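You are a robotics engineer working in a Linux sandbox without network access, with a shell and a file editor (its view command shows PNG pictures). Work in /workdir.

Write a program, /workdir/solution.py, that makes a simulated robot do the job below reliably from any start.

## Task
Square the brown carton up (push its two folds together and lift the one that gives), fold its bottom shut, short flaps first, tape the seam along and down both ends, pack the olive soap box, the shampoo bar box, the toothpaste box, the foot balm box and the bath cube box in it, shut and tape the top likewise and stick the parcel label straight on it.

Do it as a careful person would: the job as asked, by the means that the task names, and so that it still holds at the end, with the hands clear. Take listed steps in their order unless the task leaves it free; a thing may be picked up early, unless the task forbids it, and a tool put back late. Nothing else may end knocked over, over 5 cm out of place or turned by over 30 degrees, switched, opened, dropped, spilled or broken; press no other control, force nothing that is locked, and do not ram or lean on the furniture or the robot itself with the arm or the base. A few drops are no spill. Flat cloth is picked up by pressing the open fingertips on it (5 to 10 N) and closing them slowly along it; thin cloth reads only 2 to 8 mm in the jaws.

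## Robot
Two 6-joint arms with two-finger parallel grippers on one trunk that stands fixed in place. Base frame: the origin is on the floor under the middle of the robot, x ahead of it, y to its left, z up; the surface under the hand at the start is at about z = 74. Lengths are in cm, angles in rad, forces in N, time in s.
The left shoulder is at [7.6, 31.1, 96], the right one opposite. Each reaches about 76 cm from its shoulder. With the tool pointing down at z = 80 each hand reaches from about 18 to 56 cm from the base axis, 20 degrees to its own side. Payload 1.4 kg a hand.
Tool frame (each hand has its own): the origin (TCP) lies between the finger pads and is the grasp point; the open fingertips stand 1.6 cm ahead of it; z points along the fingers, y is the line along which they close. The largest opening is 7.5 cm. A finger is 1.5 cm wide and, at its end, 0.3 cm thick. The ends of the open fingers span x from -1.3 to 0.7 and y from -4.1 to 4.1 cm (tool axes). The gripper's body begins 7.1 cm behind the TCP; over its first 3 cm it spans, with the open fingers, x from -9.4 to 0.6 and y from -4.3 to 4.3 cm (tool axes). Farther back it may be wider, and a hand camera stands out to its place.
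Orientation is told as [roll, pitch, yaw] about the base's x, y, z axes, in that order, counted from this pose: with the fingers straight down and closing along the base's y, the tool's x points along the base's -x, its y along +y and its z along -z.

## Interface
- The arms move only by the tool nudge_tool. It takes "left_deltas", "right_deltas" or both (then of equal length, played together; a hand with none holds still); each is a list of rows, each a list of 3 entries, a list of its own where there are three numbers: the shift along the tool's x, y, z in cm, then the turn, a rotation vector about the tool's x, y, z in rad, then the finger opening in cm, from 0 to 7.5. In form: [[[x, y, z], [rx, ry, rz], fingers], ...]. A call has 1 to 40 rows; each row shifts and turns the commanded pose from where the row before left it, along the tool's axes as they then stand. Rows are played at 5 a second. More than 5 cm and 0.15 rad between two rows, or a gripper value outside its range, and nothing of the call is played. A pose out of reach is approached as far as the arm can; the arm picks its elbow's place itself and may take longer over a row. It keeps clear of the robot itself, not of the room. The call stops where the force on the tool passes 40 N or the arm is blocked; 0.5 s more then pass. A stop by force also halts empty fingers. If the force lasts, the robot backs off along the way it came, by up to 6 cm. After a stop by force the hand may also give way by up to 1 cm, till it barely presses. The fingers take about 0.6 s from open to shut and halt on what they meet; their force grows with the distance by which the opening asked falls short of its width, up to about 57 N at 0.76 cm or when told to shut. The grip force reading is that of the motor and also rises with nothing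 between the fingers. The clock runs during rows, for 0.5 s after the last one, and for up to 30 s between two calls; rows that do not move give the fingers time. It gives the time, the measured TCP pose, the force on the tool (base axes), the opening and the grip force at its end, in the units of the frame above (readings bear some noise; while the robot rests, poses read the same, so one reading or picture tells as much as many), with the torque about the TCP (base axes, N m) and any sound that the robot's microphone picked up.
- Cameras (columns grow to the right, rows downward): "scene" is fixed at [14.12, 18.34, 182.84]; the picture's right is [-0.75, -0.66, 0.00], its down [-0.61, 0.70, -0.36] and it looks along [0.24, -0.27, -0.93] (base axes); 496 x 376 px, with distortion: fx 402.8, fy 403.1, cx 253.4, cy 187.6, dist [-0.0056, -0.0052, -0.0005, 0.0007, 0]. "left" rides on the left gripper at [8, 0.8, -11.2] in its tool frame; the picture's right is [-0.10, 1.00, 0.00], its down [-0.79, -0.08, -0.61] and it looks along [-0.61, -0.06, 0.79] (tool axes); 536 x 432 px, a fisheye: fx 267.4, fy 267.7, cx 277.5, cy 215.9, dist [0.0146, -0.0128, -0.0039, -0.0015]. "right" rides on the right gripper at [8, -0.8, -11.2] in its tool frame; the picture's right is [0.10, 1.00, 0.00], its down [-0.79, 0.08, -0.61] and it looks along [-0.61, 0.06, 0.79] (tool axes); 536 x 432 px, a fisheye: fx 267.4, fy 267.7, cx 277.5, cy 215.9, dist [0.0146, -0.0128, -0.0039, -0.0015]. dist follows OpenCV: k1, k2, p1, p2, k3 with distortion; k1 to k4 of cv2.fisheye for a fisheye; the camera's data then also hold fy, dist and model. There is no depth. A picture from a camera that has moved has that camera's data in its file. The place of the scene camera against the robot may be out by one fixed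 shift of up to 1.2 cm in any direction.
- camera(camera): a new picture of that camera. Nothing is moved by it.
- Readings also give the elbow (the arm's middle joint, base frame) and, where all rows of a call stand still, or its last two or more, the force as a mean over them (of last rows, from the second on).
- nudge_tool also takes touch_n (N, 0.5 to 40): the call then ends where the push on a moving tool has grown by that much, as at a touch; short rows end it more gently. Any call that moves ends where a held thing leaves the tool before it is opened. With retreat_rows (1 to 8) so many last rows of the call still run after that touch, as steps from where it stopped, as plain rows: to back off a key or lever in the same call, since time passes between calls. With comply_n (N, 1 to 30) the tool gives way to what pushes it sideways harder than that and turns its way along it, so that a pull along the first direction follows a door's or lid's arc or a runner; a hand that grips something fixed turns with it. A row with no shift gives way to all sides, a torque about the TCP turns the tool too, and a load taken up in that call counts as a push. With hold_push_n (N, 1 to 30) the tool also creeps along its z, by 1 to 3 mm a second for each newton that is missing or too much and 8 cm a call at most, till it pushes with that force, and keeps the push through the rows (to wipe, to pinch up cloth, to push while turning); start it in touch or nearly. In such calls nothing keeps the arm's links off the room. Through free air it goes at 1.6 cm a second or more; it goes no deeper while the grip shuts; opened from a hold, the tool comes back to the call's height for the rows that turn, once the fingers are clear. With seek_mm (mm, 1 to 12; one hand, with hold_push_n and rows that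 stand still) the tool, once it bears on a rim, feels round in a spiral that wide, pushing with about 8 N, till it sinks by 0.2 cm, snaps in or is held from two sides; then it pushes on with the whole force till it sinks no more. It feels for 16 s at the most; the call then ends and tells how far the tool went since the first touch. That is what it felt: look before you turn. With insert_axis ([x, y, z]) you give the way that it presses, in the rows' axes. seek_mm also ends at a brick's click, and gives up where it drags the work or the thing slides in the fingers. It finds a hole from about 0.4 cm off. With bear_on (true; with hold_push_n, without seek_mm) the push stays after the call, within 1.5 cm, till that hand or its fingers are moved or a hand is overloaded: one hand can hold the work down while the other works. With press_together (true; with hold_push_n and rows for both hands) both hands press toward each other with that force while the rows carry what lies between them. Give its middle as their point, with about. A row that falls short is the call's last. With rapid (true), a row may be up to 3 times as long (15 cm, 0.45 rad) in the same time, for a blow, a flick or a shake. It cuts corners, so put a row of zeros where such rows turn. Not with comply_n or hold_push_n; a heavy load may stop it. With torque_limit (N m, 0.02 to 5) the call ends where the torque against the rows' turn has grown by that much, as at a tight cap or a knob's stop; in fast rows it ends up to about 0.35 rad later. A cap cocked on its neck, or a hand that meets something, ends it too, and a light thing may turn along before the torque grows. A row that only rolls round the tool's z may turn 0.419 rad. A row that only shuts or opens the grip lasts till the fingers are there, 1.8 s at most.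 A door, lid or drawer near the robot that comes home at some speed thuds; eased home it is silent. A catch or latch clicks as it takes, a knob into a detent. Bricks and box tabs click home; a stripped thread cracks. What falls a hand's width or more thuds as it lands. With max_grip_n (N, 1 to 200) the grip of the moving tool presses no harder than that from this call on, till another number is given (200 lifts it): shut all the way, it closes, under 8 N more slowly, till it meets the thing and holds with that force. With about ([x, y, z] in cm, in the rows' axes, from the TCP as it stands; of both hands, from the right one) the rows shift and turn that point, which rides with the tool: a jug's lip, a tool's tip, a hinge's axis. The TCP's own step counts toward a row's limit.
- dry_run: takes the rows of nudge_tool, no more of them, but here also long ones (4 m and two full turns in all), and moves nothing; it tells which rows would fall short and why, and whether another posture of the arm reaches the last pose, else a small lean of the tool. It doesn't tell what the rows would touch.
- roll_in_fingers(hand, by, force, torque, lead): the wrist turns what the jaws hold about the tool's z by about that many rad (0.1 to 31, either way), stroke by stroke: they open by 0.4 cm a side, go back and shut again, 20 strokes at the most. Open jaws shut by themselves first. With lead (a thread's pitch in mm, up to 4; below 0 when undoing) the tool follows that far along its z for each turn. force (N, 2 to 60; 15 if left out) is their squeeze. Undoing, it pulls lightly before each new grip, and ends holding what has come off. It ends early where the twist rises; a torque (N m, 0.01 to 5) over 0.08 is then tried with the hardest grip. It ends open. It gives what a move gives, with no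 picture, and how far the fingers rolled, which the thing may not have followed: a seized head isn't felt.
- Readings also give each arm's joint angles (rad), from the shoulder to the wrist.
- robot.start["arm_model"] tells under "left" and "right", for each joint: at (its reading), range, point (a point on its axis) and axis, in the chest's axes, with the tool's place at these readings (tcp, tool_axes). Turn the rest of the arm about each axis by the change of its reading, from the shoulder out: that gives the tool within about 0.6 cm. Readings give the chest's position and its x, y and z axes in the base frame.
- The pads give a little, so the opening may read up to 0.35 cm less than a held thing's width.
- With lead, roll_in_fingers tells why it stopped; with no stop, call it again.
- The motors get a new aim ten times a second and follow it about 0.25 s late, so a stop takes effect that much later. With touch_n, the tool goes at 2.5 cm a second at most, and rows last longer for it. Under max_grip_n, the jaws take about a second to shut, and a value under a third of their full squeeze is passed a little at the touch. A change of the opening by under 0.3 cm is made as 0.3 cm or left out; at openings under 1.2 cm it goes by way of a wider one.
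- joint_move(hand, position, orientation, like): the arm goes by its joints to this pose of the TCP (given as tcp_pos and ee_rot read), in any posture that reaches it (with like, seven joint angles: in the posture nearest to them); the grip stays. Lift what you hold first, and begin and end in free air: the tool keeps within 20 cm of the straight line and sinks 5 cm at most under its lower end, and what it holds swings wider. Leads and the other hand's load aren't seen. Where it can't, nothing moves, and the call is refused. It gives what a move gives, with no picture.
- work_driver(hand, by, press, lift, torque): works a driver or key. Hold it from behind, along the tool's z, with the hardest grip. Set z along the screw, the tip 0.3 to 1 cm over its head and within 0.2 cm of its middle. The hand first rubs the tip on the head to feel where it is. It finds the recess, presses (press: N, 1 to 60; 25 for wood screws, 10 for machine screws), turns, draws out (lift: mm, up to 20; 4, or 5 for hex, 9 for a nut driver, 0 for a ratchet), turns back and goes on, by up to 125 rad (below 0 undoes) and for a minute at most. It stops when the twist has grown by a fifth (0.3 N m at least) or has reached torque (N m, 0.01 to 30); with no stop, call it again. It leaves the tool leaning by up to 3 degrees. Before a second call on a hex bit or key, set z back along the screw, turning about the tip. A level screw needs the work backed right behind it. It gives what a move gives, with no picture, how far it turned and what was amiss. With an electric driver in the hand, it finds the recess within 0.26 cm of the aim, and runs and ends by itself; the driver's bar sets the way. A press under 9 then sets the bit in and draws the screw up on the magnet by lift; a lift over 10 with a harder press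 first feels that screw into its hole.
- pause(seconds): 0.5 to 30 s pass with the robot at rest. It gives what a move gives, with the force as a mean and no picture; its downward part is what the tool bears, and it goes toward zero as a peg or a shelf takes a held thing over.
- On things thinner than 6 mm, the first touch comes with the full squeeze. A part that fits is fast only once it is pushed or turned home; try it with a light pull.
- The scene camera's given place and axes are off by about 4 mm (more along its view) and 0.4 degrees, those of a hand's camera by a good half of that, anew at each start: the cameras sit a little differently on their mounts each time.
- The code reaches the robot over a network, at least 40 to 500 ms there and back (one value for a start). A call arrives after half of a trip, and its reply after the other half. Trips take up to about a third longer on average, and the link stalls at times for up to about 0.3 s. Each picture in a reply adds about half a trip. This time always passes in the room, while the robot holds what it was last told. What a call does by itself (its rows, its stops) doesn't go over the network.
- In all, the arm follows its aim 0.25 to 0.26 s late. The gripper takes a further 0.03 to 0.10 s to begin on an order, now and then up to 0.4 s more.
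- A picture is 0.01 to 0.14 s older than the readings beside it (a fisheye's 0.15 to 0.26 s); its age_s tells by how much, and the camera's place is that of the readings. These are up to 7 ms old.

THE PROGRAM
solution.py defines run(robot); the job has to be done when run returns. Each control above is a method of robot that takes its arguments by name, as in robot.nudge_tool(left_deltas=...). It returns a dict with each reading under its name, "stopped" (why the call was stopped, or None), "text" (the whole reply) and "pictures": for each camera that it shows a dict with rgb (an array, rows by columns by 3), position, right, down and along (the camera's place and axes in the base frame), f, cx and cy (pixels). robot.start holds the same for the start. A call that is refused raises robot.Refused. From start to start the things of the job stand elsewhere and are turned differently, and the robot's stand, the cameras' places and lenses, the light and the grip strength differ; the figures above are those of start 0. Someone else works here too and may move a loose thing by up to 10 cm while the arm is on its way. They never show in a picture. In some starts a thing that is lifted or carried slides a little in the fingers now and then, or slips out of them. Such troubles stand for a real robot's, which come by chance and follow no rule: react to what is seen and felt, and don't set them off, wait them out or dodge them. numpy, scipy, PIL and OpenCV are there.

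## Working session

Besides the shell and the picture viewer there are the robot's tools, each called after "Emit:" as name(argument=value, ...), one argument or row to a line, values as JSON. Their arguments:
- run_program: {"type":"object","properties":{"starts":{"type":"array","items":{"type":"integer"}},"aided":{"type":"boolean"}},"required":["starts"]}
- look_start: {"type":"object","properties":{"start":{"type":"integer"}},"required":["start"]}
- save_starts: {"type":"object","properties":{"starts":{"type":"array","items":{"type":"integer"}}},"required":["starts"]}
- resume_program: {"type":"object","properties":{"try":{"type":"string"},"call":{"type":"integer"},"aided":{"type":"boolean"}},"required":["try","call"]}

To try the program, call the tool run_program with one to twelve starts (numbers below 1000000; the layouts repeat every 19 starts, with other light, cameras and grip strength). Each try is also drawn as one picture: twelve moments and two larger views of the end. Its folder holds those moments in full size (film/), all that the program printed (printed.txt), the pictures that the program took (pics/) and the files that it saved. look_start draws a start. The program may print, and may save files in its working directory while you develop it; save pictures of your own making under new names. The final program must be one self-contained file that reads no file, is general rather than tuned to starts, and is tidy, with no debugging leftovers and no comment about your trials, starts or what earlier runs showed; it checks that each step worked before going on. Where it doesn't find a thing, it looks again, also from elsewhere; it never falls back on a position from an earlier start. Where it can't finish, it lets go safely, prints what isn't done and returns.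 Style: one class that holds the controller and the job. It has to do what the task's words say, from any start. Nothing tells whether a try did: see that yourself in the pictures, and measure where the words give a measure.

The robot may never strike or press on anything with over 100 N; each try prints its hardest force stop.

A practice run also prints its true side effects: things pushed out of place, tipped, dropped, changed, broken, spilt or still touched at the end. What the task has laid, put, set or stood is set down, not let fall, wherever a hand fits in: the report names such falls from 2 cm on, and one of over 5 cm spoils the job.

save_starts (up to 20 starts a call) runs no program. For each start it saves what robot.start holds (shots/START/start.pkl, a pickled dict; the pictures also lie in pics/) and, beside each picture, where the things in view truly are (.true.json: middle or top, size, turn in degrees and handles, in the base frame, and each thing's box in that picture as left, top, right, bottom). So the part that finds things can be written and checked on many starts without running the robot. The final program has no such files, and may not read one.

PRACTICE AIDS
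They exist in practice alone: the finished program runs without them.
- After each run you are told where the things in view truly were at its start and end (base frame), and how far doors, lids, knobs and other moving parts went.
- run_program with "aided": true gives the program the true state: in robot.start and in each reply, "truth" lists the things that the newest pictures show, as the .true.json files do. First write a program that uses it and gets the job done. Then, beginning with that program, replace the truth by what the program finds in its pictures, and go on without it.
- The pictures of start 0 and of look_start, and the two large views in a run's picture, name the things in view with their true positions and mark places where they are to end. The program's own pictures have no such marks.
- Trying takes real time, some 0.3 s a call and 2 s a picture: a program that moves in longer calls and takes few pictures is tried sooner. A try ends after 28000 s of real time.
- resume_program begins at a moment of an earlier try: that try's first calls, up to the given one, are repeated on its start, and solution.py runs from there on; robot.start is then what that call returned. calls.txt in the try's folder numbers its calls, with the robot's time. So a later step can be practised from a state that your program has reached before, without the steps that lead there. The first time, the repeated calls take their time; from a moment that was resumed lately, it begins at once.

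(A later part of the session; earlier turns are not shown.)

```bash
cd /workdir; ls; ls src w
```

```text
build.py
pics
runs
shots
solution.py
src
start0
w
src:
a_head.py
c_motion.py
dev.py
e_job.py

w:
all0.png
all1.png
base.py
board.png
cam.py
dev.py
dry.py
e1.py
e10.py
e11.py
e12.py
e13.py
e14.py
e15.py
e16.py
e17.py
e18.py
e19.py
e2.py
e20.py
e21.py
e22.py
e23.py
e3.py
e4.py
e5.py
e6.py
e7.py
e8.py
e9.py
gun.py
kin.py
look.py
m.png
m2.png
mont.py
off.py
r0.png
s0.png
s1.py
s2.py
s3.py
s4.py
s5.py
t1.py
t2.py
t3.py
t4.py
```

```bash
cd /workdir; cat src/a_head.py src/c_motion.py
```

```text
"""Makes up a flat carton, tapes its bottom, packs five boxes, tapes its top and labels it."""
import itertools
import re
from collections import namedtuple

import cv2
import numpy as np
from scipy import ndimage
from scipy.optimize import least_squares, minimize
from scipy.spatial.transform import Rotation

# ---- the robot (cm, N, rad; angles whose names end in _deg or that go to `turned` are degrees) ----
UP = np.array([0.0, 0.0, 1.0])
AHEAD = np.array([1.0, 0.0, 0.0])
SIDE = {"left": 1.0, "right": -1.0}
OTHER = {"left": "right", "right": "left"}
TOOL_DOWN = np.diag([-1.0, 1.0, -1.0])
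LIMITS = np.array([[-2.58, 3.01], [-1.53, 2.05], [0.04, 3.05], [-1.53, 1.53], [0.04, 3.10], [-2.05, 2.05]])
STIFFNESS = np.array([80.0, 80.0, 80.0, 10.0, 10.0, 10.0]) * 100  # N cm / rad
PARKED = np.array([-1.25, -0.1, 1.5, 1.35, 1.57, 0.0])
TIP = np.array([-0.25, 0.0, 1.6])  # between the fingertips, tool axes
TABLE = 74.0

# A tool pose with the finger opening, and the force that the tool is to put on things at its point `at`.
Aim = namedtuple("Aim", "p R gap push at", defaults=(None,) * 5)
Block = namedtuple("Block", "centre R half")
Load = namedtuple("Load", "balls centre weight")


class Trouble(Exception):
    """A step that could not be done."""


def unit(v):
    v = np.asarray(v, float)
    return v / np.linalg.norm(v, axis=-1, keepdims=True)


def turned(axis, degrees):
    return Rotation.from_rotvec(unit(axis) * np.radians(degrees)).as_matrix()


def rotvec(R):
    return Rotation.from_matrix(R).as_rotvec()


def heading(degrees):
    return np.array([np.cos(np.radians(degrees)), np.sin(np.radians(degrees)), 0.0])


def bearing(v):
    return float(np.degrees(np.arctan2(v[1], v[0])))


def wrapped(degrees, period=360.0):
    return (degrees + period / 2) % period - period / 2


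def frame(z, x):
    """Axes with this z, and x as near the given one as can be."""
    z = unit(z)
    x = unit(np.asarray(x, float) - np.dot(x, z) * z)
    return np.column_stack([x, np.cross(z, x), z])


def leaning(toward, degrees, x):
    """Axes of a tool that points down, but by so many degrees toward a level direction."""
    return frame(unit(toward) * np.sin(np.radians(degrees)) - UP * np.cos(np.radians(degrees)), x)


def fingertip(point, R, gap=None, push=None, at=TIP):
    """The aim that puts the tool's point `at` on `point`."""
    return Aim(np.asarray(point, float) - R @ at, R, gap, push, at)


def dot(a, b):
    return np.sum(a * b, axis=-1)


def inverse_kinematics(hand, p, R):
    """Joint angles for tool poses, and how far they are from any limit (below zero: out of reach)."""
    s = SIDE[hand]
    x, z = R[..., 0], R[..., 2]
    w = p - 4.4 * x - 16.62 * z - np.array([6.0, 30.0 * s, 96.0])
    swing = np.arctan2(w[..., 1], w[..., 0])
    out = np.stack([np.cos(swing), np.sin(swing), 0 * swing], -1)
    pitch = (np.arctan2(dot(z, out), z[..., 2]) + np.pi / 2) % (2 * np.pi) - np.pi / 2
    r = dot(w, out) - 2.0 - 7.4 * np.sin(pitch)
    h = w[..., 2] - 7.4 * np.cos(pitch)
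    upper, fore, crank = 26.4, np.hypot(6.0, 24.5), np.arctan2(6.0, 24.5)
    span = np.hypot(r, h)
    bend = np.arccos(np.clip((span ** 2 - upper ** 2 - fore ** 2) / (2 * upper * fore), -1, 1))
    shoulder = np.arctan2(r, h) - np.arctan2(fore * np.sin(bend), upper + fore * np.cos(bend))
    across = np.cos(pitch)[..., None] * out - np.sin(pitch)[..., None] * UP
    q = np.stack([-s * swing, shoulder, bend + crank, pitch - shoulder - bend - crank,
                  np.arccos(np.clip(-s * dot(z, np.cross(UP, out)), -1, 1)),
                  -s * np.arctan2(dot(np.cross(across, x), z), dot(across, x))], -1)
    margin = np.minimum(q - LIMITS[:, 0], LIMITS[:, 1] - q).min(-1)
    return q, np.minimum(margin, np.minimum((upper + fore - span) / 10, np.sin(q[..., 4]) - 0.12))


def chain(hand, q):
    """Points and axes of the six joints, and the tool's pose, for joint angles."""
    s = SIDE[hand]
    q = np.asarray(q, float)[..., None]
    swing = -s * q[..., 0, :]
    out = np.concatenate([np.cos(swing), np.sin(swing), 0 * swing], -1)
    side = np.cross(UP, out)

    def along(angle):
        return np.sin(angle) * out + np.cos(angle) * UP

    fore = q[..., 1, :] + q[..., 2, :]
    pitch = fore + q[..., 3, :]
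    base = np.array([6.0, 30.0 * s, 96.0]) + 0 * out
    shoulder = base + 2 * out
    elbow = shoulder + 26.4 * along(q[..., 1, :])
    knuckle = elbow + 24.5 * along(fore) - 6 * along(fore + np.pi / 2)
    wrist = knuckle + 7.4 * along(pitch)
    across = along(pitch + np.pi / 2)
    z = -s * np.cos(q[..., 4, :]) * side + np.sin(q[..., 4, :]) * along(pitch)
    x = np.cos(q[..., 5, :]) * across - s * np.sin(q[..., 5, :]) * np.cross(z, across)
    points = np.stack([base, shoulder, elbow, knuckle, wrist, wrist], -2)
    axes = np.stack([-s * UP + 0 * out, side, side, side, -s * across, -s * z], -2)
    return points, axes, wrist + 4.4 * x + 16.62 * z, np.stack([x, np.cross(z, x), z], -1)


def joint_torques(hand, q, point, force):
    points, axes = chain(hand, q)[:2]
    return np.cross(axes, point - points) @ force


def hand_balls(gap):
    """The gripper with its camera as balls (x, y, z, radius) in tool axes."""
    balls = [(-4.4, 0, z, 3.0) for z in (-11.5, -14.5, -17.5)]
    balls += [(x, y, -8.0, 1.6) for x in (-7.9, -5.6, -3.2, -0.9) for y in (-3.3, -1.1, 1.1, 3.3)]
    balls += [(9.0, 0, -11.7, 2.0), (6.0, 0, -13.0, 1.0), (3.5, 0, -14.2, 1.0), (1.0, 0, -15.4, 1.0)]
    for z, back, thick in ((1.3, -1.1, 0.4), (0.2, -1.9, 0.7), (-1.0, -3.0, 1.0), (-2.4, -4.3, 1.5),
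                           (-4.0, -5.9, 2.3), (-5.6, -8.6, 3.0)):
        r = thick / 2
        for x in np.linspace(back + r, 0.6 - r, 2 if z > 0 else 3):
            balls += [(x, side * (gap / 2 + r), z, r) for side in (-1, 1)]
    return np.array(balls)


def arm_balls(hand, q, tool):
    """Centres and radii of balls that cover an arm and what is given in its tool axes."""
    points, axes, p, R = chain(hand, q)
    shoulder, elbow, knuckle, wrist = (points[..., k, :] for k in (1, 2, 3, 4))
    outward = SIDE[hand] * axes[..., 4, :]
    crank = np.cross(unit(knuckle - elbow), axes[..., 2, :])
    links = [(shoulder + (elbow - shoulder) * t, 4.5) for t in (0.4, 0.6, 0.8, 1.0)]
    links += [(elbow + (knuckle - elbow) * t + crank * 5 * (1 - t), 4.0) for t in (0.15, 0.35, 0.55, 0.7, 0.85, 1.0)]
    links += [(wrist, 3.7), (wrist + 4.0 * outward, 3.9), (wrist + 7.0 * outward, 3.9)]
    centres = np.concatenate([np.stack([c for c, _ in links], -2),
                              p[..., None, :] + tool[:, :3] @ np.swapaxes(R, -1, -2)], -2)
    return centres, np.concatenate([[r for _, r in links], tool[:, 3]])


def block_distance(block, points):
    beyond = np.abs((points - block.centre) @ block.R) - block.half
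    return np.linalg.norm(np.maximum(beyond, 0), axis=-1) + np.minimum(beyond.max(-1), 0)


class CartonPacker:
    """The controller of the two arms, and the job."""

    def __init__(self, robot):
        self.robot = robot
        self.last = robot.start
        self.random = np.random.default_rng(1)
        self.held = {hand: None for hand in SIDE}
        self.aim, self.sent = {}, {}
        for hand in SIDE:
            self.take_up(hand, float(self.last[hand + "_finger_gap"]))
        self.blocks = {"robot": [Block(np.array([0.0, 0.0, 80.0]), np.eye(3), np.array([15.0, 40.0, 10.0])),
                                 Block(np.array([-7.0, 0.0, 140.0]), np.eye(3), np.array([5.0, 5.0, 50.0]))]}
        self.start_job()

    # ---------------------------------------------------------------- moving the arms

    def pose(self, hand):
        """The tool's pose as it is read."""
        R = Rotation.from_euler("xyz", self.last[hand + "_ee_rot"]).as_matrix() @ TOOL_DOWN
        return np.array(self.last[hand + "_tcp_pos"], float), R

    def point(self, hand, at=TIP):
        p, R = self.pose(hand)
        return p + R @ at

    def opening(self, hand):
        return float(self.last[hand + "_finger_gap"])

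    def take_up(self, hand, gap):
        """Go on from where the hand stands."""
        self.aim[hand] = Aim(*self.pose(hand), gap, np.zeros(3), TIP)
        self.sent[hand] = self.command(hand, self.aim[hand])

    def command(self, hand, aim):
        """The pose to ask for, so that the soft joints give the aim under its push and the held weight."""
        load = self.held[hand]
        if not load and (aim.push is None or not np.any(aim.push)):
            return aim.p, aim.R
        q = inverse_kinematics(hand, aim.p, aim.R)[0]
        torque = np.zeros(6)
        if aim.push is not None:
            torque += joint_torques(hand, q, aim.p + aim.R @ (TIP if aim.at is None else aim.at), aim.push)
        if load:
            torque += joint_torques(hand, q, aim.p + aim.R @ load.centre, load.weight * UP)
        return chain(hand, q + torque / STIFFNESS)[2:]

    def felt(self, hand, at=TIP):
        """The force that the tool puts on things at its point `at`, from how far the joints have given."""
        p, R = self.pose(hand)
        q = inverse_kinematics(hand, p, R)[0]
        torque = (inverse_kinematics(hand, *self.sent[hand])[0] - q) * STIFFNESS
        load = self.held[hand]
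        if load:
            torque -= joint_torques(hand, q, p + R @ load.centre, load.weight * UP)
        trust = 1 / np.array([50.0, 50.0, 50.0, 8.0, 8.0, 8.0])
        levers = joint_torques(hand, q, p + R @ at, np.eye(3))
        return np.linalg.lstsq(levers * trust[:, None], torque * trust, rcond=None)[0]

    def completed(self, hand, path):
        """The path from the present aim on, with what each aim leaves open filled in."""
        full = [self.aim[hand]]
        for aim in [path] if isinstance(path, Aim) else path:
            before = full[-1]
            full.append(Aim(before.p if aim.p is None else np.asarray(aim.p, float),
                            before.R if aim.R is None else aim.R,
                            before.gap if aim.gap is None else aim.gap,
                            np.zeros(3) if aim.push is None else np.asarray(aim.push, float),
                            before.at if aim.at is None else aim.at))
        return full

    @staticmethod
    def between(a, b, t):
        R = a.R @ Rotation.from_rotvec(rotvec(a.R.T @ b.R) * t).as_matrix()
        point = (1 - t) * (a.p + a.R @ b.at) + t * (b.p + b.R @ b.at)
        return Aim(point - R @ b.at, R, b.gap, (1 - t) * a.push + t * b.push, b.at)

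    def move(self, left=None, right=None, step=3.0, turn=0.11, rest=0, **options):
        """Takes one hand or both through their aims, leg by leg together."""
        paths = {hand: self.completed(hand, path) for hand, path in (("left", left), ("right", right))
                 if path is not None}
        legs = max(len(path) for path in paths.values()) - 1
        counts = np.ones(legs, int)
        for hand, path in paths.items():
            path += [path[-1]] * (legs + 1 - len(path))
            poses = [self.sent[hand]] + [self.command(hand, aim) for aim in path[1:]]
            for k, (a, b) in enumerate(zip(poses, poses[1:])):
                size = max(np.linalg.norm(b[0] - a[0]) / step, np.linalg.norm(rotvec(a[1].T @ b[1])) / turn)
                counts[k] = max(counts[k], int(np.ceil(size - 1e-6)))
        rows = {}
        for hand, path in paths.items():
            aims = [self.between(a, b, (k + 1) / n) for a, b, n in zip(path, path[1:], counts) for k in range(n)]
            rows[hand] = [(aim, self.command(hand, aim)) for aim in aims + [aims[-1]] * rest]
            p, R = (np.array([pose[k] for _, pose in rows[hand]]) for k in (0, 1))
            if inverse_kinematics(hand, p, R)[1].min() < -0.005:
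                raise Trouble(f"the {hand} arm does not reach far enough")
        for first in range(0, int(counts.sum()) + rest, 40):
            if self.play({hand: r[first:first + 40] for hand, r in rows.items()}, options):
                return False
        return True

    def play(self, rows, options):
        """One call of the robot. Tells whether it ended early."""
        deltas = {}
        for hand, steps in rows.items():
            p, R = self.sent[hand]
            deltas[hand + "_deltas"] = []
            for aim, (next_p, next_R) in steps:
                shift, twist = R.T @ (next_p - p), rotvec(R.T @ next_R)
                shift *= min(1.0, 4.95 / max(np.linalg.norm(shift), 1e-9))
                twist *= min(1.0, 0.149 / max(np.linalg.norm(twist), 1e-9))
                deltas[hand + "_deltas"].append([shift.tolist(), twist.tolist(), float(aim.gap)])
                p, R = p + R @ shift, R @ Rotation.from_rotvec(twist).as_matrix()
            self.aim[hand], self.sent[hand] = steps[-1][0], (p, R)
        self.last = self.robot.nudge_tool(**deltas, **options)
        short = "out of reach" in self.last["text"]
        if short or self.last["stopped"]:
            for hand in rows:
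                self.take_up(hand, self.aim[hand].gap)
        if short:
            raise Trouble("a move fell short: " + re.search(r".*out of reach.*", self.last["text"]).group())
        return bool(self.last["stopped"])

    def wait(self, seconds):
        self.last = self.robot.pause(seconds=seconds)

    def fingers(self, hand, gap, rest=3, **options):
        self.move(**{hand: self.aim[hand]._replace(gap=gap)}, rest=rest, **options)

    def shifted(self, hand, by, gap=None):
        """The present aim, shifted and without its push."""
        return Aim(self.aim[hand].p + by, self.aim[hand].R, gap)

    # ---------------------------------------------------------------- keeping clear of things

    def tool_balls(self, hand, gap=None):
        load = self.held[hand]
        if load:
            return np.vstack([hand_balls(self.opening(hand)), load.balls])
        return hand_balls(self.aim[hand].gap if gap is None else gap)

    def joints(self, hand):
        return inverse_kinematics(hand, self.aim[hand].p, self.aim[hand].R)[0]

    def arms_apart(self, hand, q, other_q, gap=None):
        mine, my_radii = arm_balls(hand, q, self.tool_balls(hand, gap))
        its, its_radii = arm_balls(OTHER[hand], other_q, self.tool_balls(OTHER[hand]))
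        squares = (dot(mine, mine)[..., :, None] + dot(its, its)[..., None, :]
                   - 2 * mine @ np.swapaxes(its, -1, -2))
        return (np.sqrt(np.maximum(squares, 0)) - my_radii[:, None] - its_radii).min((-1, -2)) - 1.5

    def clearance(self, hand, q, gap=None, ignore=()):
        """The least distance of the arm at these joint angles from the table, the things and the robot."""
        centres, radii = arm_balls(hand, q, self.tool_balls(hand, gap))
        distance = np.full(centres.shape[:-1], 99.0) if "table" in ignore else centres[..., 2] - TABLE
        for name, blocks in self.blocks.items():
            if name not in ignore:
                for block in blocks:
                    distance = np.minimum(distance, block_distance(block, centres))
        least = (distance - radii).min(-1)
        own = np.linalg.norm(centres[..., 13:, None, :] - centres[..., None, :8, :], axis=-1)
        least = np.minimum(least, (own - radii[13:, None] - radii[:8]).min((-1, -2)) + 1.0)
        if "arm" not in ignore:
            least = np.minimum(least, self.arms_apart(hand, q, self.joints(OTHER[hand]), gap))
        return least

    def rate(self, hand, aims, ignore=(), gap=None):
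        """How well the arm reaches all these aims (rad), and how clear it keeps there (cm)."""
        p, R = np.array([aim.p for aim in aims]), np.array([aim.R for aim in aims])
        q, reach = inverse_kinematics(hand, p, R)
        reach = reach.min()
        if len(q) > 1 and np.abs(np.diff(q[:, 3:], axis=0)).max() > 2.0:
            reach = -1.0
        if reach < 0.02:
            return reach, -99.0
        if any(aim.push is not None for aim in aims):
            poses = [self.command(hand, aim) for aim in aims]
            reach = min(reach, inverse_kinematics(hand, *(np.array(x) for x in zip(*poses)))[1].min())
        return reach, self.clearance(hand, q, aims[0].gap if gap is None else gap, ignore).min()

    def best(self, hand, options, ignore, need, enough):
        """Of options (cost, aims, ...), the one that is best reached and keeps clear, with its score."""
        best, best_score = None, -np.inf
        for option in sorted(options, key=lambda o: o[0]):
            if -option[0] <= best_score:
                break
            reach, clear = self.rate(hand, option[1], ignore)
            score = -option[0] - 4 * max(0.25 - reach, 0) - 0.5 * max(enough - clear, 0)
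            if reach > 0.03 and clear >= need and score > best_score:
                best, best_score = option, score
        return best_score, best

    def choose(self, hand, options, ignore=(), need=0.3, enough=2.5, what="do its work"):
        option = self.best(hand, options, ignore, need, enough)[1]
        if option is None:
            raise Trouble(f"the {hand} hand has no way to {what}")
        return option

    def either_hand(self, options, ignore=(), need=0.3, enough=2.5, what="do the work"):
        found = {hand: self.best(hand, options, ignore, need, enough) for hand in SIDE}
        hand = max(SIDE, key=lambda h: found[h][0])
        if found[hand][1] is None:
            raise Trouble(f"neither hand has a way to {what}")
        return hand, found[hand][1]

    def route(self, hand, goal, gap, ignore):
        """Joint angles of a free way from where the arm is to the goal."""
        start = self.joints(hand)
        at_ends = self.clearance(hand, np.array([start, goal]), gap, ignore)

        def line(a, b):
            return np.linspace(a, b, int(np.abs(b - a).max() / 0.04) + 2)

        def free(a, b):
            q = line(a, b)
            off = np.abs(q[:, None] - np.array([start, goal])).max(-1)
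            need = np.minimum(3.0, (at_ends - 0.3 + 4 * off).min(-1))
            return bool(np.all(self.clearance(hand, q, gap, ignore) >= need))

        if free(start, goal):
            return line(start, goal)
        low = np.maximum(LIMITS[:, 0] + 0.05, [-1.6, -0.9, 0.3, -9, 0.3, -9])
        high = np.minimum(LIMITS[:, 1] - 0.05, [1.3, 1.2, 2.4, 9, 2.8, 9])
        trees = [[(start, None)], [(goal, None)]]
        for k in range(1500):
            tree, facing = trees[k % 2], trees[1 - k % 2]
            target = self.random.uniform(low, high)
            if k % 4 < 2:
                near = tree[self.random.integers(len(tree))][0]
                target = np.clip(near + self.random.normal([0, -0.25, -0.1, 0.1, 0, 0], 0.25), low, high)
            parent = min(tree, key=lambda node: np.linalg.norm(node[0] - target))
            q = parent[0] + (target - parent[0]) * min(1.0, 0.7 / np.linalg.norm(target - parent[0]))
            if not free(parent[0], q):
                continue
            tree.append((q, parent))
            across = min(facing, key=lambda node: np.linalg.norm(node[0] - q))
            if free(q, across[0]):
                halves = []
                for node in (tree[-1], across)[::1 if k % 2 == 0 else -1]:
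                    halves.append([])
                    while node:
                        halves[-1].append(node[0])
                        node = node[1]
                way = np.vstack([line(a, b)[:-1] for a, b in itertools.pairwise(halves[0][::-1] + halves[1])] + [goal])
                for _ in range(30):
                    a, b = sorted(self.random.integers(len(way), size=2))
                    if b > a + 2 and free(way[a], way[b]):
                        way = np.vstack([way[:a], line(way[a], way[b]), way[b + 1:]])
                return way
        raise Trouble(f"the {hand} arm finds no free way")

    def paced(self, hand, way, count=None):
        """So many joint angles along a way that the tool goes evenly, a row each."""
        p, R = chain(hand, way)[2:]
        turns = np.linalg.norm(rotvec(np.swapaxes(R[:-1], 1, 2) @ R[1:]), axis=1)
        sizes = np.maximum.reduce([np.linalg.norm(np.diff(p, axis=0), axis=1) / 3.8, turns / 0.125,
                                   np.abs(np.diff(way, axis=0)).max(1) / 0.2])
        gone = np.concatenate([[0], np.cumsum(sizes + 1e-6)])
        marks = np.linspace(0, gone[-1], (count or int(gone[-1]) + 1) + 1)[1:]
        return np.column_stack([np.interp(marks, gone, angles) for angles in way.T])

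    def travel(self, left=None, right=None, ignore=(), rest=0):
        """Takes one hand or both through free air to their aims."""
        aims = {hand: self.completed(hand, aim)[-1] for hand, aim in (("left", left), ("right", right))
                if aim is not None}
        goals = {}
        for hand, aim in aims.items():
            goals[hand], reach = inverse_kinematics(hand, aim.p, aim.R)
            if reach < 0:
                raise Trouble(f"the {hand} arm does not reach far enough")
        gaps = {hand: max(aim.gap, self.aim[hand].gap) for hand, aim in aims.items()}
        both = len(aims) == 2
        ways = {hand: self.route(hand, goals[hand], gaps[hand], tuple(ignore) + ("arm",) * both) for hand in aims}
        count = max(len(self.paced(hand, way)) for hand, way in ways.items())
        ways = {hand: self.paced(hand, way, count) for hand, way in ways.items()}
        if both:
            apart = self.arms_apart("left", ways["left"], ways["right"])
            if apart.min() < min(3.0, apart[0] - 0.3, apart[-1] - 0.3):
                order = sorted(aims, key=lambda h: -self.arms_apart(h, goals[h], self.joints(OTHER[h])))
                for hand in order:
                    self.travel(**{hand: aims[hand]}, ignore=ignore, rest=rest)
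                return
        paths = {hand: [Aim(p, R, aims[hand].gap, None, np.zeros(3)) for p, R in zip(*chain(hand, way)[2:])]
                 for hand, way in ways.items()}
        if not self.move(**paths, step=4.9, turn=0.148, rest=rest):
            raise Trouble("an arm met something on its way")

    def park(self, *hands):
        self.travel(**{hand: Aim(*chain(hand, PARKED)[2:]) for hand in hands or SIDE})
```

```bash
cd /workdir; cat src/e_job.py src/dev.py w/e23.py build.py
```

```text
    # ---------------------------------------------------------------- the job

    def start_job(self):
        self.carton = None

    def square_up(self):
        """Pushes the two folds together, lifts the right one and bends the walls past square."""
        u = self.carton.R[:, 0]
        v = np.cross(UP, u)
        fold = {hand: np.array([*(self.carton.centre - 19.5 * side * u)[:2], TABLE]) for hand, side in SIDE.items()}

        def prop(out, z=0.0, push=None, lean=30):
            return fingertip(fold["left"] - out * u + z * UP, leaning(u, lean, -v), 0.0, push)

        def lifter(out, z, push=None, lean=18):
            return fingertip(fold["right"] + out * u + z * UP, leaning(-u, lean, -v), 0.0, push)

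        def arc(angle, press, drive=3.0, radius=16.1):
            spoke = turned(v, -angle) @ u
            return lifter(radius * spoke @ u - 16.1, 0.3 + radius * spoke[2], drive * np.cross(spoke, v) - press * spoke)

        def bend(*steps):
            aims = [arc(*step) for step in steps]
            self.move(left=[prop(0, 0, max(-aim.push @ u, 2) * u - 1.5 * UP, np.interp(step[0], [55, 85], [30, 39]))
                            for step, aim in zip(steps, aims)], right=aims, step=1.5)

        def span():
            return np.linalg.norm(self.point("left") - self.point("right"))

        self.travel(left=prop(2.3, 4), right=lifter(2.3, 4))
        for height, lean, force in ((0.72, 18, 24), (0.3, -12, 27), (0.85, 18, 27), (0.55, 18, 30), (0.0, -12, 30)):
            self.move(left=[prop(2, 0.5), prop(2, 0, -2 * UP)],
                      right=[lifter(2, 0.5, None, lean), lifter(2, 0, -2 * UP, lean)], step=1.5)
            z = self.point("right")[2] - TABLE + height
            asked = z + 0.5
            for _ in range(3 if height else 0):
                self.move(right=lifter(2, asked, None, lean))
                error = self.point("right")[2] - TABLE - z
                if abs(error) < 0.08:
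                    break
                asked -= error
            self.move(left=[prop(0, 0, -1.5 * UP), prop(0, 0, 6 * u - 1.5 * UP)],
                      right=[lifter(0, z, None, lean), lifter(0, z, -6 * u, lean)], step=0.8)
            flat = span()
            for hand in SIDE:
                fold[hand] += (self.point(hand) - fold[hand]) @ u * u
            self.move(left=[prop(0, 0, f * u - 1.5 * UP) for f in (12, force)],
                      right=[lifter(-0.2, z + h, -f * unit(39 * u + h * UP), lean) for f, h in ((12, 2), (force, 3.5))],
                      step=1.5, rest=2)
            self.truth("pop")
            bend((25, 16, 1.5), (40, 10, 2.5))
            print("span", flat, span())
            if span() < flat - 1.2:
                break
            self.move(left=[prop(0, 0, 8 * u), prop(0, 0, 4 * u), prop(2, 1)],
                      right=[lifter(-0.3, 4, -8 * u), lifter(0, 0.6, -4 * u), lifter(2, 1.5)], step=1.5)
        else:
            raise Trouble("the carton does not open")
        def fork(angle, press, drive=3.0, back=0.0):
            spoke = turned(v, -angle) @ u
            R = leaning(-u, np.interp(angle, [90, 135], [42, 22]), -v)
            depth = np.interp(angle, [45, 90, 135], [3.5, 2.0, 0.8]) - back
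            return fingertip(fold["right"] - 16.1 * u + 0.3 * UP + 16.3 * spoke, R, 4.5,
                             drive * np.cross(spoke, v) - press * spoke, TIP - [0, 0, depth])

        def propped(*aims):
            self.move(left=[prop(0, 0, max(-aim.push @ u, 2) * u - 1.5 * UP, 39) for aim in aims], right=aims, step=1.5)

        propped(arc(55, 8), arc(70, 6))
        notch = arc(72, 4)
        propped(*(fingertip(notch.p + notch.R @ TIP, fork(72, 0).R, gap, notch.push) for gap in (0.0, 4.5)),
                fork(75, 7, 2), fork(88, 7, 2), fork(98, 8, 1.5))
        self.truth("98"); self.say("right", at=self.aim["right"].at)
        self.move(left=[prop(2, 0.5, None, 39), prop(7, 6, None, 39), prop(19, 14)])
        self.truth("left gone", "scene")
        self.move(right=[fork(110, 7, 2), fork(125, 5.5, 2.5), fork(137, 4.5, 3)], step=1.5)
        self.truth("over"); self.say("right", at=self.aim["right"].at)
        self.move(right=[fork(125, 1, 1), fork(110, 0, 0, 0.7), fork(90, 0, 0, 1.2), fork(75, 0, 0, 2.5), fork(70, 0, 0, 4)], step=1.5)
        self.move(right=self.shifted("right", 4 * u + 4 * UP))
        self.truth("free")
        origin = (fold["left"] + fold["right"]) / 2 - 8.0 * u
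        self.carton = Block(origin + 8.35 * UP, np.column_stack([u, UP, -v]), np.array([11.85, 8.35, 13.05]))
        self.blocks["carton"] = [self.carton]

    def stand_up(self, place, yaw):
        """Takes the lying carton by the upper flap at its near end and stands it on its far end."""
        start = self.carton
        u = start.R[:, 0]

        def carried(t, bend, lift):
            R = turned(UP, t * wrapped(yaw - bearing(u))) @ turned(u, -bend - (90 - bend) * t) @ start.R
            centre = (1 - t) * start.centre + t * place
            return Block(np.array([*centre[:2], TABLE + np.abs(R[2]) @ start.half + lift]), R, start.half)

        def grasp(along, sweep, bend, side):
            G = frame(turned([0, 1, 0], sweep) @ [0, 0, -1], [side, 0, 0])
            spot = np.array([along, 8.15, 10.8])
            R = turned(u, -bend) @ start.R @ G
            first = Aim(start.centre + start.R @ spot, R, 4.5)
            way = [carried(t, bend, 1.6) for t in np.linspace(0, 1, 7)] + [carried(1, bend, -0.2)]
            aims = [Aim(b.centre + b.R @ spot, b.R @ G, 0.0) for b in way]
            cost = bend / 40 + abs(along) / 20
            return cost, [first._replace(p=first.p - 6 * R[:, 2]), first, *aims, aims[-1]._replace(p=aims[-1].p + 5 * UP, gap=3.0)]

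        options = [grasp(*choice) for choice in itertools.product((-7, -3.5, 0, 3.5, 7), range(-45, 46, 15),
                                                                  (10, 20, 30), (1, -1))]
        hand, (_, aims) = self.either_hand(options, ("carton",), what="stand the carton up")
        self.travel(**{hand: aims[0]})
        self.move(**{hand: aims[1]}, step=2.0)
        self.fingers(hand, 0.0, max_grip_n=25)
        self.truth("gripped"); self.say(hand)
        self.move(**{hand: aims[2:-2]}, step=2.5, turn=0.09)
        self.truth("turned", "scene"); self.say(hand)
        self.move(**{hand: aims[-2]}, step=0.8)
        self.truth("down"); self.say(hand)
        self.fingers(hand, 3.0)
        self.move(**{hand: aims[-1]}, step=2.0)
        self.carton = carried(1, 0, 0)
        self.blocks["carton"] = [self.carton]

# ---------------------------------------------------------------- development only
import base64, pickle, traceback, zlib


def F(v, n=1):
    return "(" + " ".join(f"{x:.{n}f}" for x in np.ravel(v)) + ")"


class Counting:
    def __init__(self, robot, n):
        self.robot, self.n, self.start, self.Refused = robot, n, robot.start, robot.Refused
        self.truth = robot.start.get("truth")

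    def __getattr__(self, name):
        def call(**k):
            r = getattr(self.robot, name)(**k)
            self.n += 1
            self.truth = r.get("truth")
            return r
        return call


class Dev(CartonPacker):
    T = None

    def say(self, hand, label="", at=TIP):
        p, R = self.pose(hand)
        a = self.aim[hand]
        print(f"[{self.robot.n}] {label} {hand[0]} at={F(p + R @ at)} e={F(p + R @ at - a.p - a.R @ at)} f={F(self.felt(hand, at))} g={self.opening(hand)} {self.last['stopped'] or ''}")

    def truth(self, label="", cam=None, quiet=False):
        if cam:
            self.robot.camera(camera=cam)
        if self.robot.truth is None:
            return {}
        T = {t["name"].replace("brown carton ", ""): t for t in self.robot.truth}
        self.T = dict(self.T or {}, **T)
        W = {"".join(w[0] for w in k.split()): t["now"] for k, t in T.items() if "now" in t}
        wall = W.get("lw", W.get("rw", 180 - W.get("bw", 180)))
        s = f"wall={wall:.0f} " + " ".join(f"{k}={a:.0f}" for k, a in sorted(W.items()) if k[-1] == "f" and abs(a) > 0.6)
        c, i = T.get("brown carton"), T.get("inside")
        if not quiet:
            print(f"  T{self.robot.n}", label, s, (c["centre"], c["yaw"], c["tilt"]) if c else "", ("in", i["top"], i["yaw"]) if i and not c else "")
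        return T

    def mark(self, name):
        state = {k: v for k, v in self.__dict__.items() if k not in ("robot", "last")}
        plain = lambda o: (type(o).__name__, [plain(x) for x in o]) if hasattr(o, "_fields") else ("dict", {k: plain(v) for k, v in o.items()}) if isinstance(o, dict) else (type(o).__name__, [plain(x) for x in o]) if isinstance(o, (list, tuple)) else ("raw", o)
        with open(f"state_{name}.pkl", "wb") as f:
            pickle.dump((self.robot.n, name, plain(state), {k: v for k, v in self.last.items() if k not in ("pictures", "truth")}), f)
        print(f"== {name} call {self.robot.n} t={self.last['time_s']:.0f}")


def revive(x):
    kind, v = x
    if kind == "raw":
        return v
    if kind == "dict":
        return {k: revive(w) for k, w in v.items()}
    items = [revive(w) for w in v]
    return items if kind == "list" else tuple(items) if kind == "tuple" else globals()[kind](*items)


def make(robot, cls):
    if STATE:
        n, name, state, last = pickle.loads(zlib.decompress(base64.b64decode(STATE)))
        c = cls.__new__(cls)
        c.robot, c.last = Counting(robot, n), last
        c.__dict__.update(revive(state))
        return c, name
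    return cls(Counting(robot, 0)), None


def true_blocks(c, T):
    for name, t in T.items():
        if "box" in name:
            c.blocks[name] = [Block(np.array(t["centre"]), turned(UP, t["yaw"]), np.array(t["size"]) / 2)]
        if "gun" in name:
            c.blocks["gun"] = [Block(np.array(t["centre"]), turned(UP, t["yaw"]), np.array(t["size"]) / 2)]
        if "label" in name and "feeder" not in c.blocks:
            R = turned(UP, t["yaw"])
            c.blocks["feeder"] = [Block(np.array(t["centre"][:2] + [77.8]) + 2.6 * R[:, 1], R, np.array([6, 7, 3.8]))]

def run(robot):
    c, stage = make(robot, Dev)
    t = c.T["brown carton"]
    u = heading(t["yaw"]); v = np.cross(UP, u)
    th = np.radians(77.7)
    w = np.cos(th) * u + np.sin(th) * v; n = np.cross(w, UP)
    o = np.array(t["centre"][:2] + [91.8]) + 8.17 * w
    c.blocks["carton"] = [Block(np.array([*o[:2], 87.05]), turned(UP, t["yaw"]), np.array([13, 8.35, 13.05]))]
    def fold(hand, hinge, out, offsets, tag):
        along = np.cross(UP, out)
        def maker(side, offset, sweep):
            def A(phi, lam, gap, push=0.0, r=5.2):
                spoke = turned(along, -phi) @ UP
                normal = turned(along, -phi) @ out
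                R = turned(along, -lam) @ turned(out, sweep) @ frame(-UP, side * along)
                outer = np.sign(R[:, 1] @ normal)
                at = TIP + [0, outer * max(gap, 0.35) / 2, 0]
                return fingertip(hinge + side * offset * along + r * spoke + 0.35 * normal, R, gap, -push * UP, at)
            first = A(0, 0, 0.0)
            return abs(sweep) / 30, [first._replace(p=first.p + 5 * UP, gap=3.5), first, A(40, 40, 0.0, 4), A(70, 30, 1.8, 5), A(110, 20, 3, 5)], A, (side, offset, sweep)
        b = c.choose(hand, [maker(s, k, sw) for s in (1, -1) for k in offsets for sw in (-30, -20, -10, 0, 10, 20, 30)], ("carton",))
        print(b[3], c.rate(hand, b[1], ("carton",)))
        A = b[2]
        def note(label):
            c.truth(label); a = c.aim[hand]; f = c.felt(hand, a.at)
            print("      f(out,along,up)", F([f @ out, f @ along, f[2]]), "e", F(c.point(hand, a.at) - a.p - a.R @ a.at), c.opening(hand))
        c.travel(**{hand: b[1][0]})
        c.move(**{hand: b[1][1]._replace(gap=3.5)}, step=2)
        c.truth("", hand)
        c.fingers(hand, 0.0, max_grip_n=40); note("shut")
        for a in ((0, 0, 0.0, 3), (20, 20, 0.0, 4), (40, 40, 0.0, 4), (55, 38, 1.2, 5), (70, 32, 2.0, 5), (90, 25, 2.8, 5), (110, 20, 3.0, 5)):
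            c.move(**{hand: A(*a)}, step=1.5, turn=0.08); note(a)
        c.truth("", "scene", True)
        for a in ((90, 20, 3.0, 0), (70, 15, 3.0), (50, 10, 3.5)):
            c.move(**{hand: A(*a)}, step=1.5); note(a)
        c.move(**{hand: c.shifted(hand, 7 * UP)}); note("free")
        c.mark(tag)
    fold("right", o + 11.5 * u, n, (3,), "short1")
    c.park(); c.truth("", "scene")
"""usage: build.py extra.py [state.pkl]   (dev build)  |  build.py final"""
import sys, glob, base64, zlib, pickle
parts = sorted(glob.glob('/workdir/src/[a-y]_*.py'))
s = "".join(open(p).read() for p in parts)
if sys.argv[1] == 'final':
    s += open('/workdir/src/z_run.py').read()
else:
    st = ''
    if len(sys.argv) > 2:
        raw = open(sys.argv[2], 'rb').read()
        st = base64.b64encode(zlib.compress(raw)).decode()
        print('resume at call', pickle.loads(raw)[:2])
    s += open('/workdir/src/dev.py').read() + f"\nSTATE = '{st}'\n" + open(sys.argv[1]).read()
compile(s, 'solution.py', 'exec')
open('/workdir/solution.py', 'w').write(s)
```

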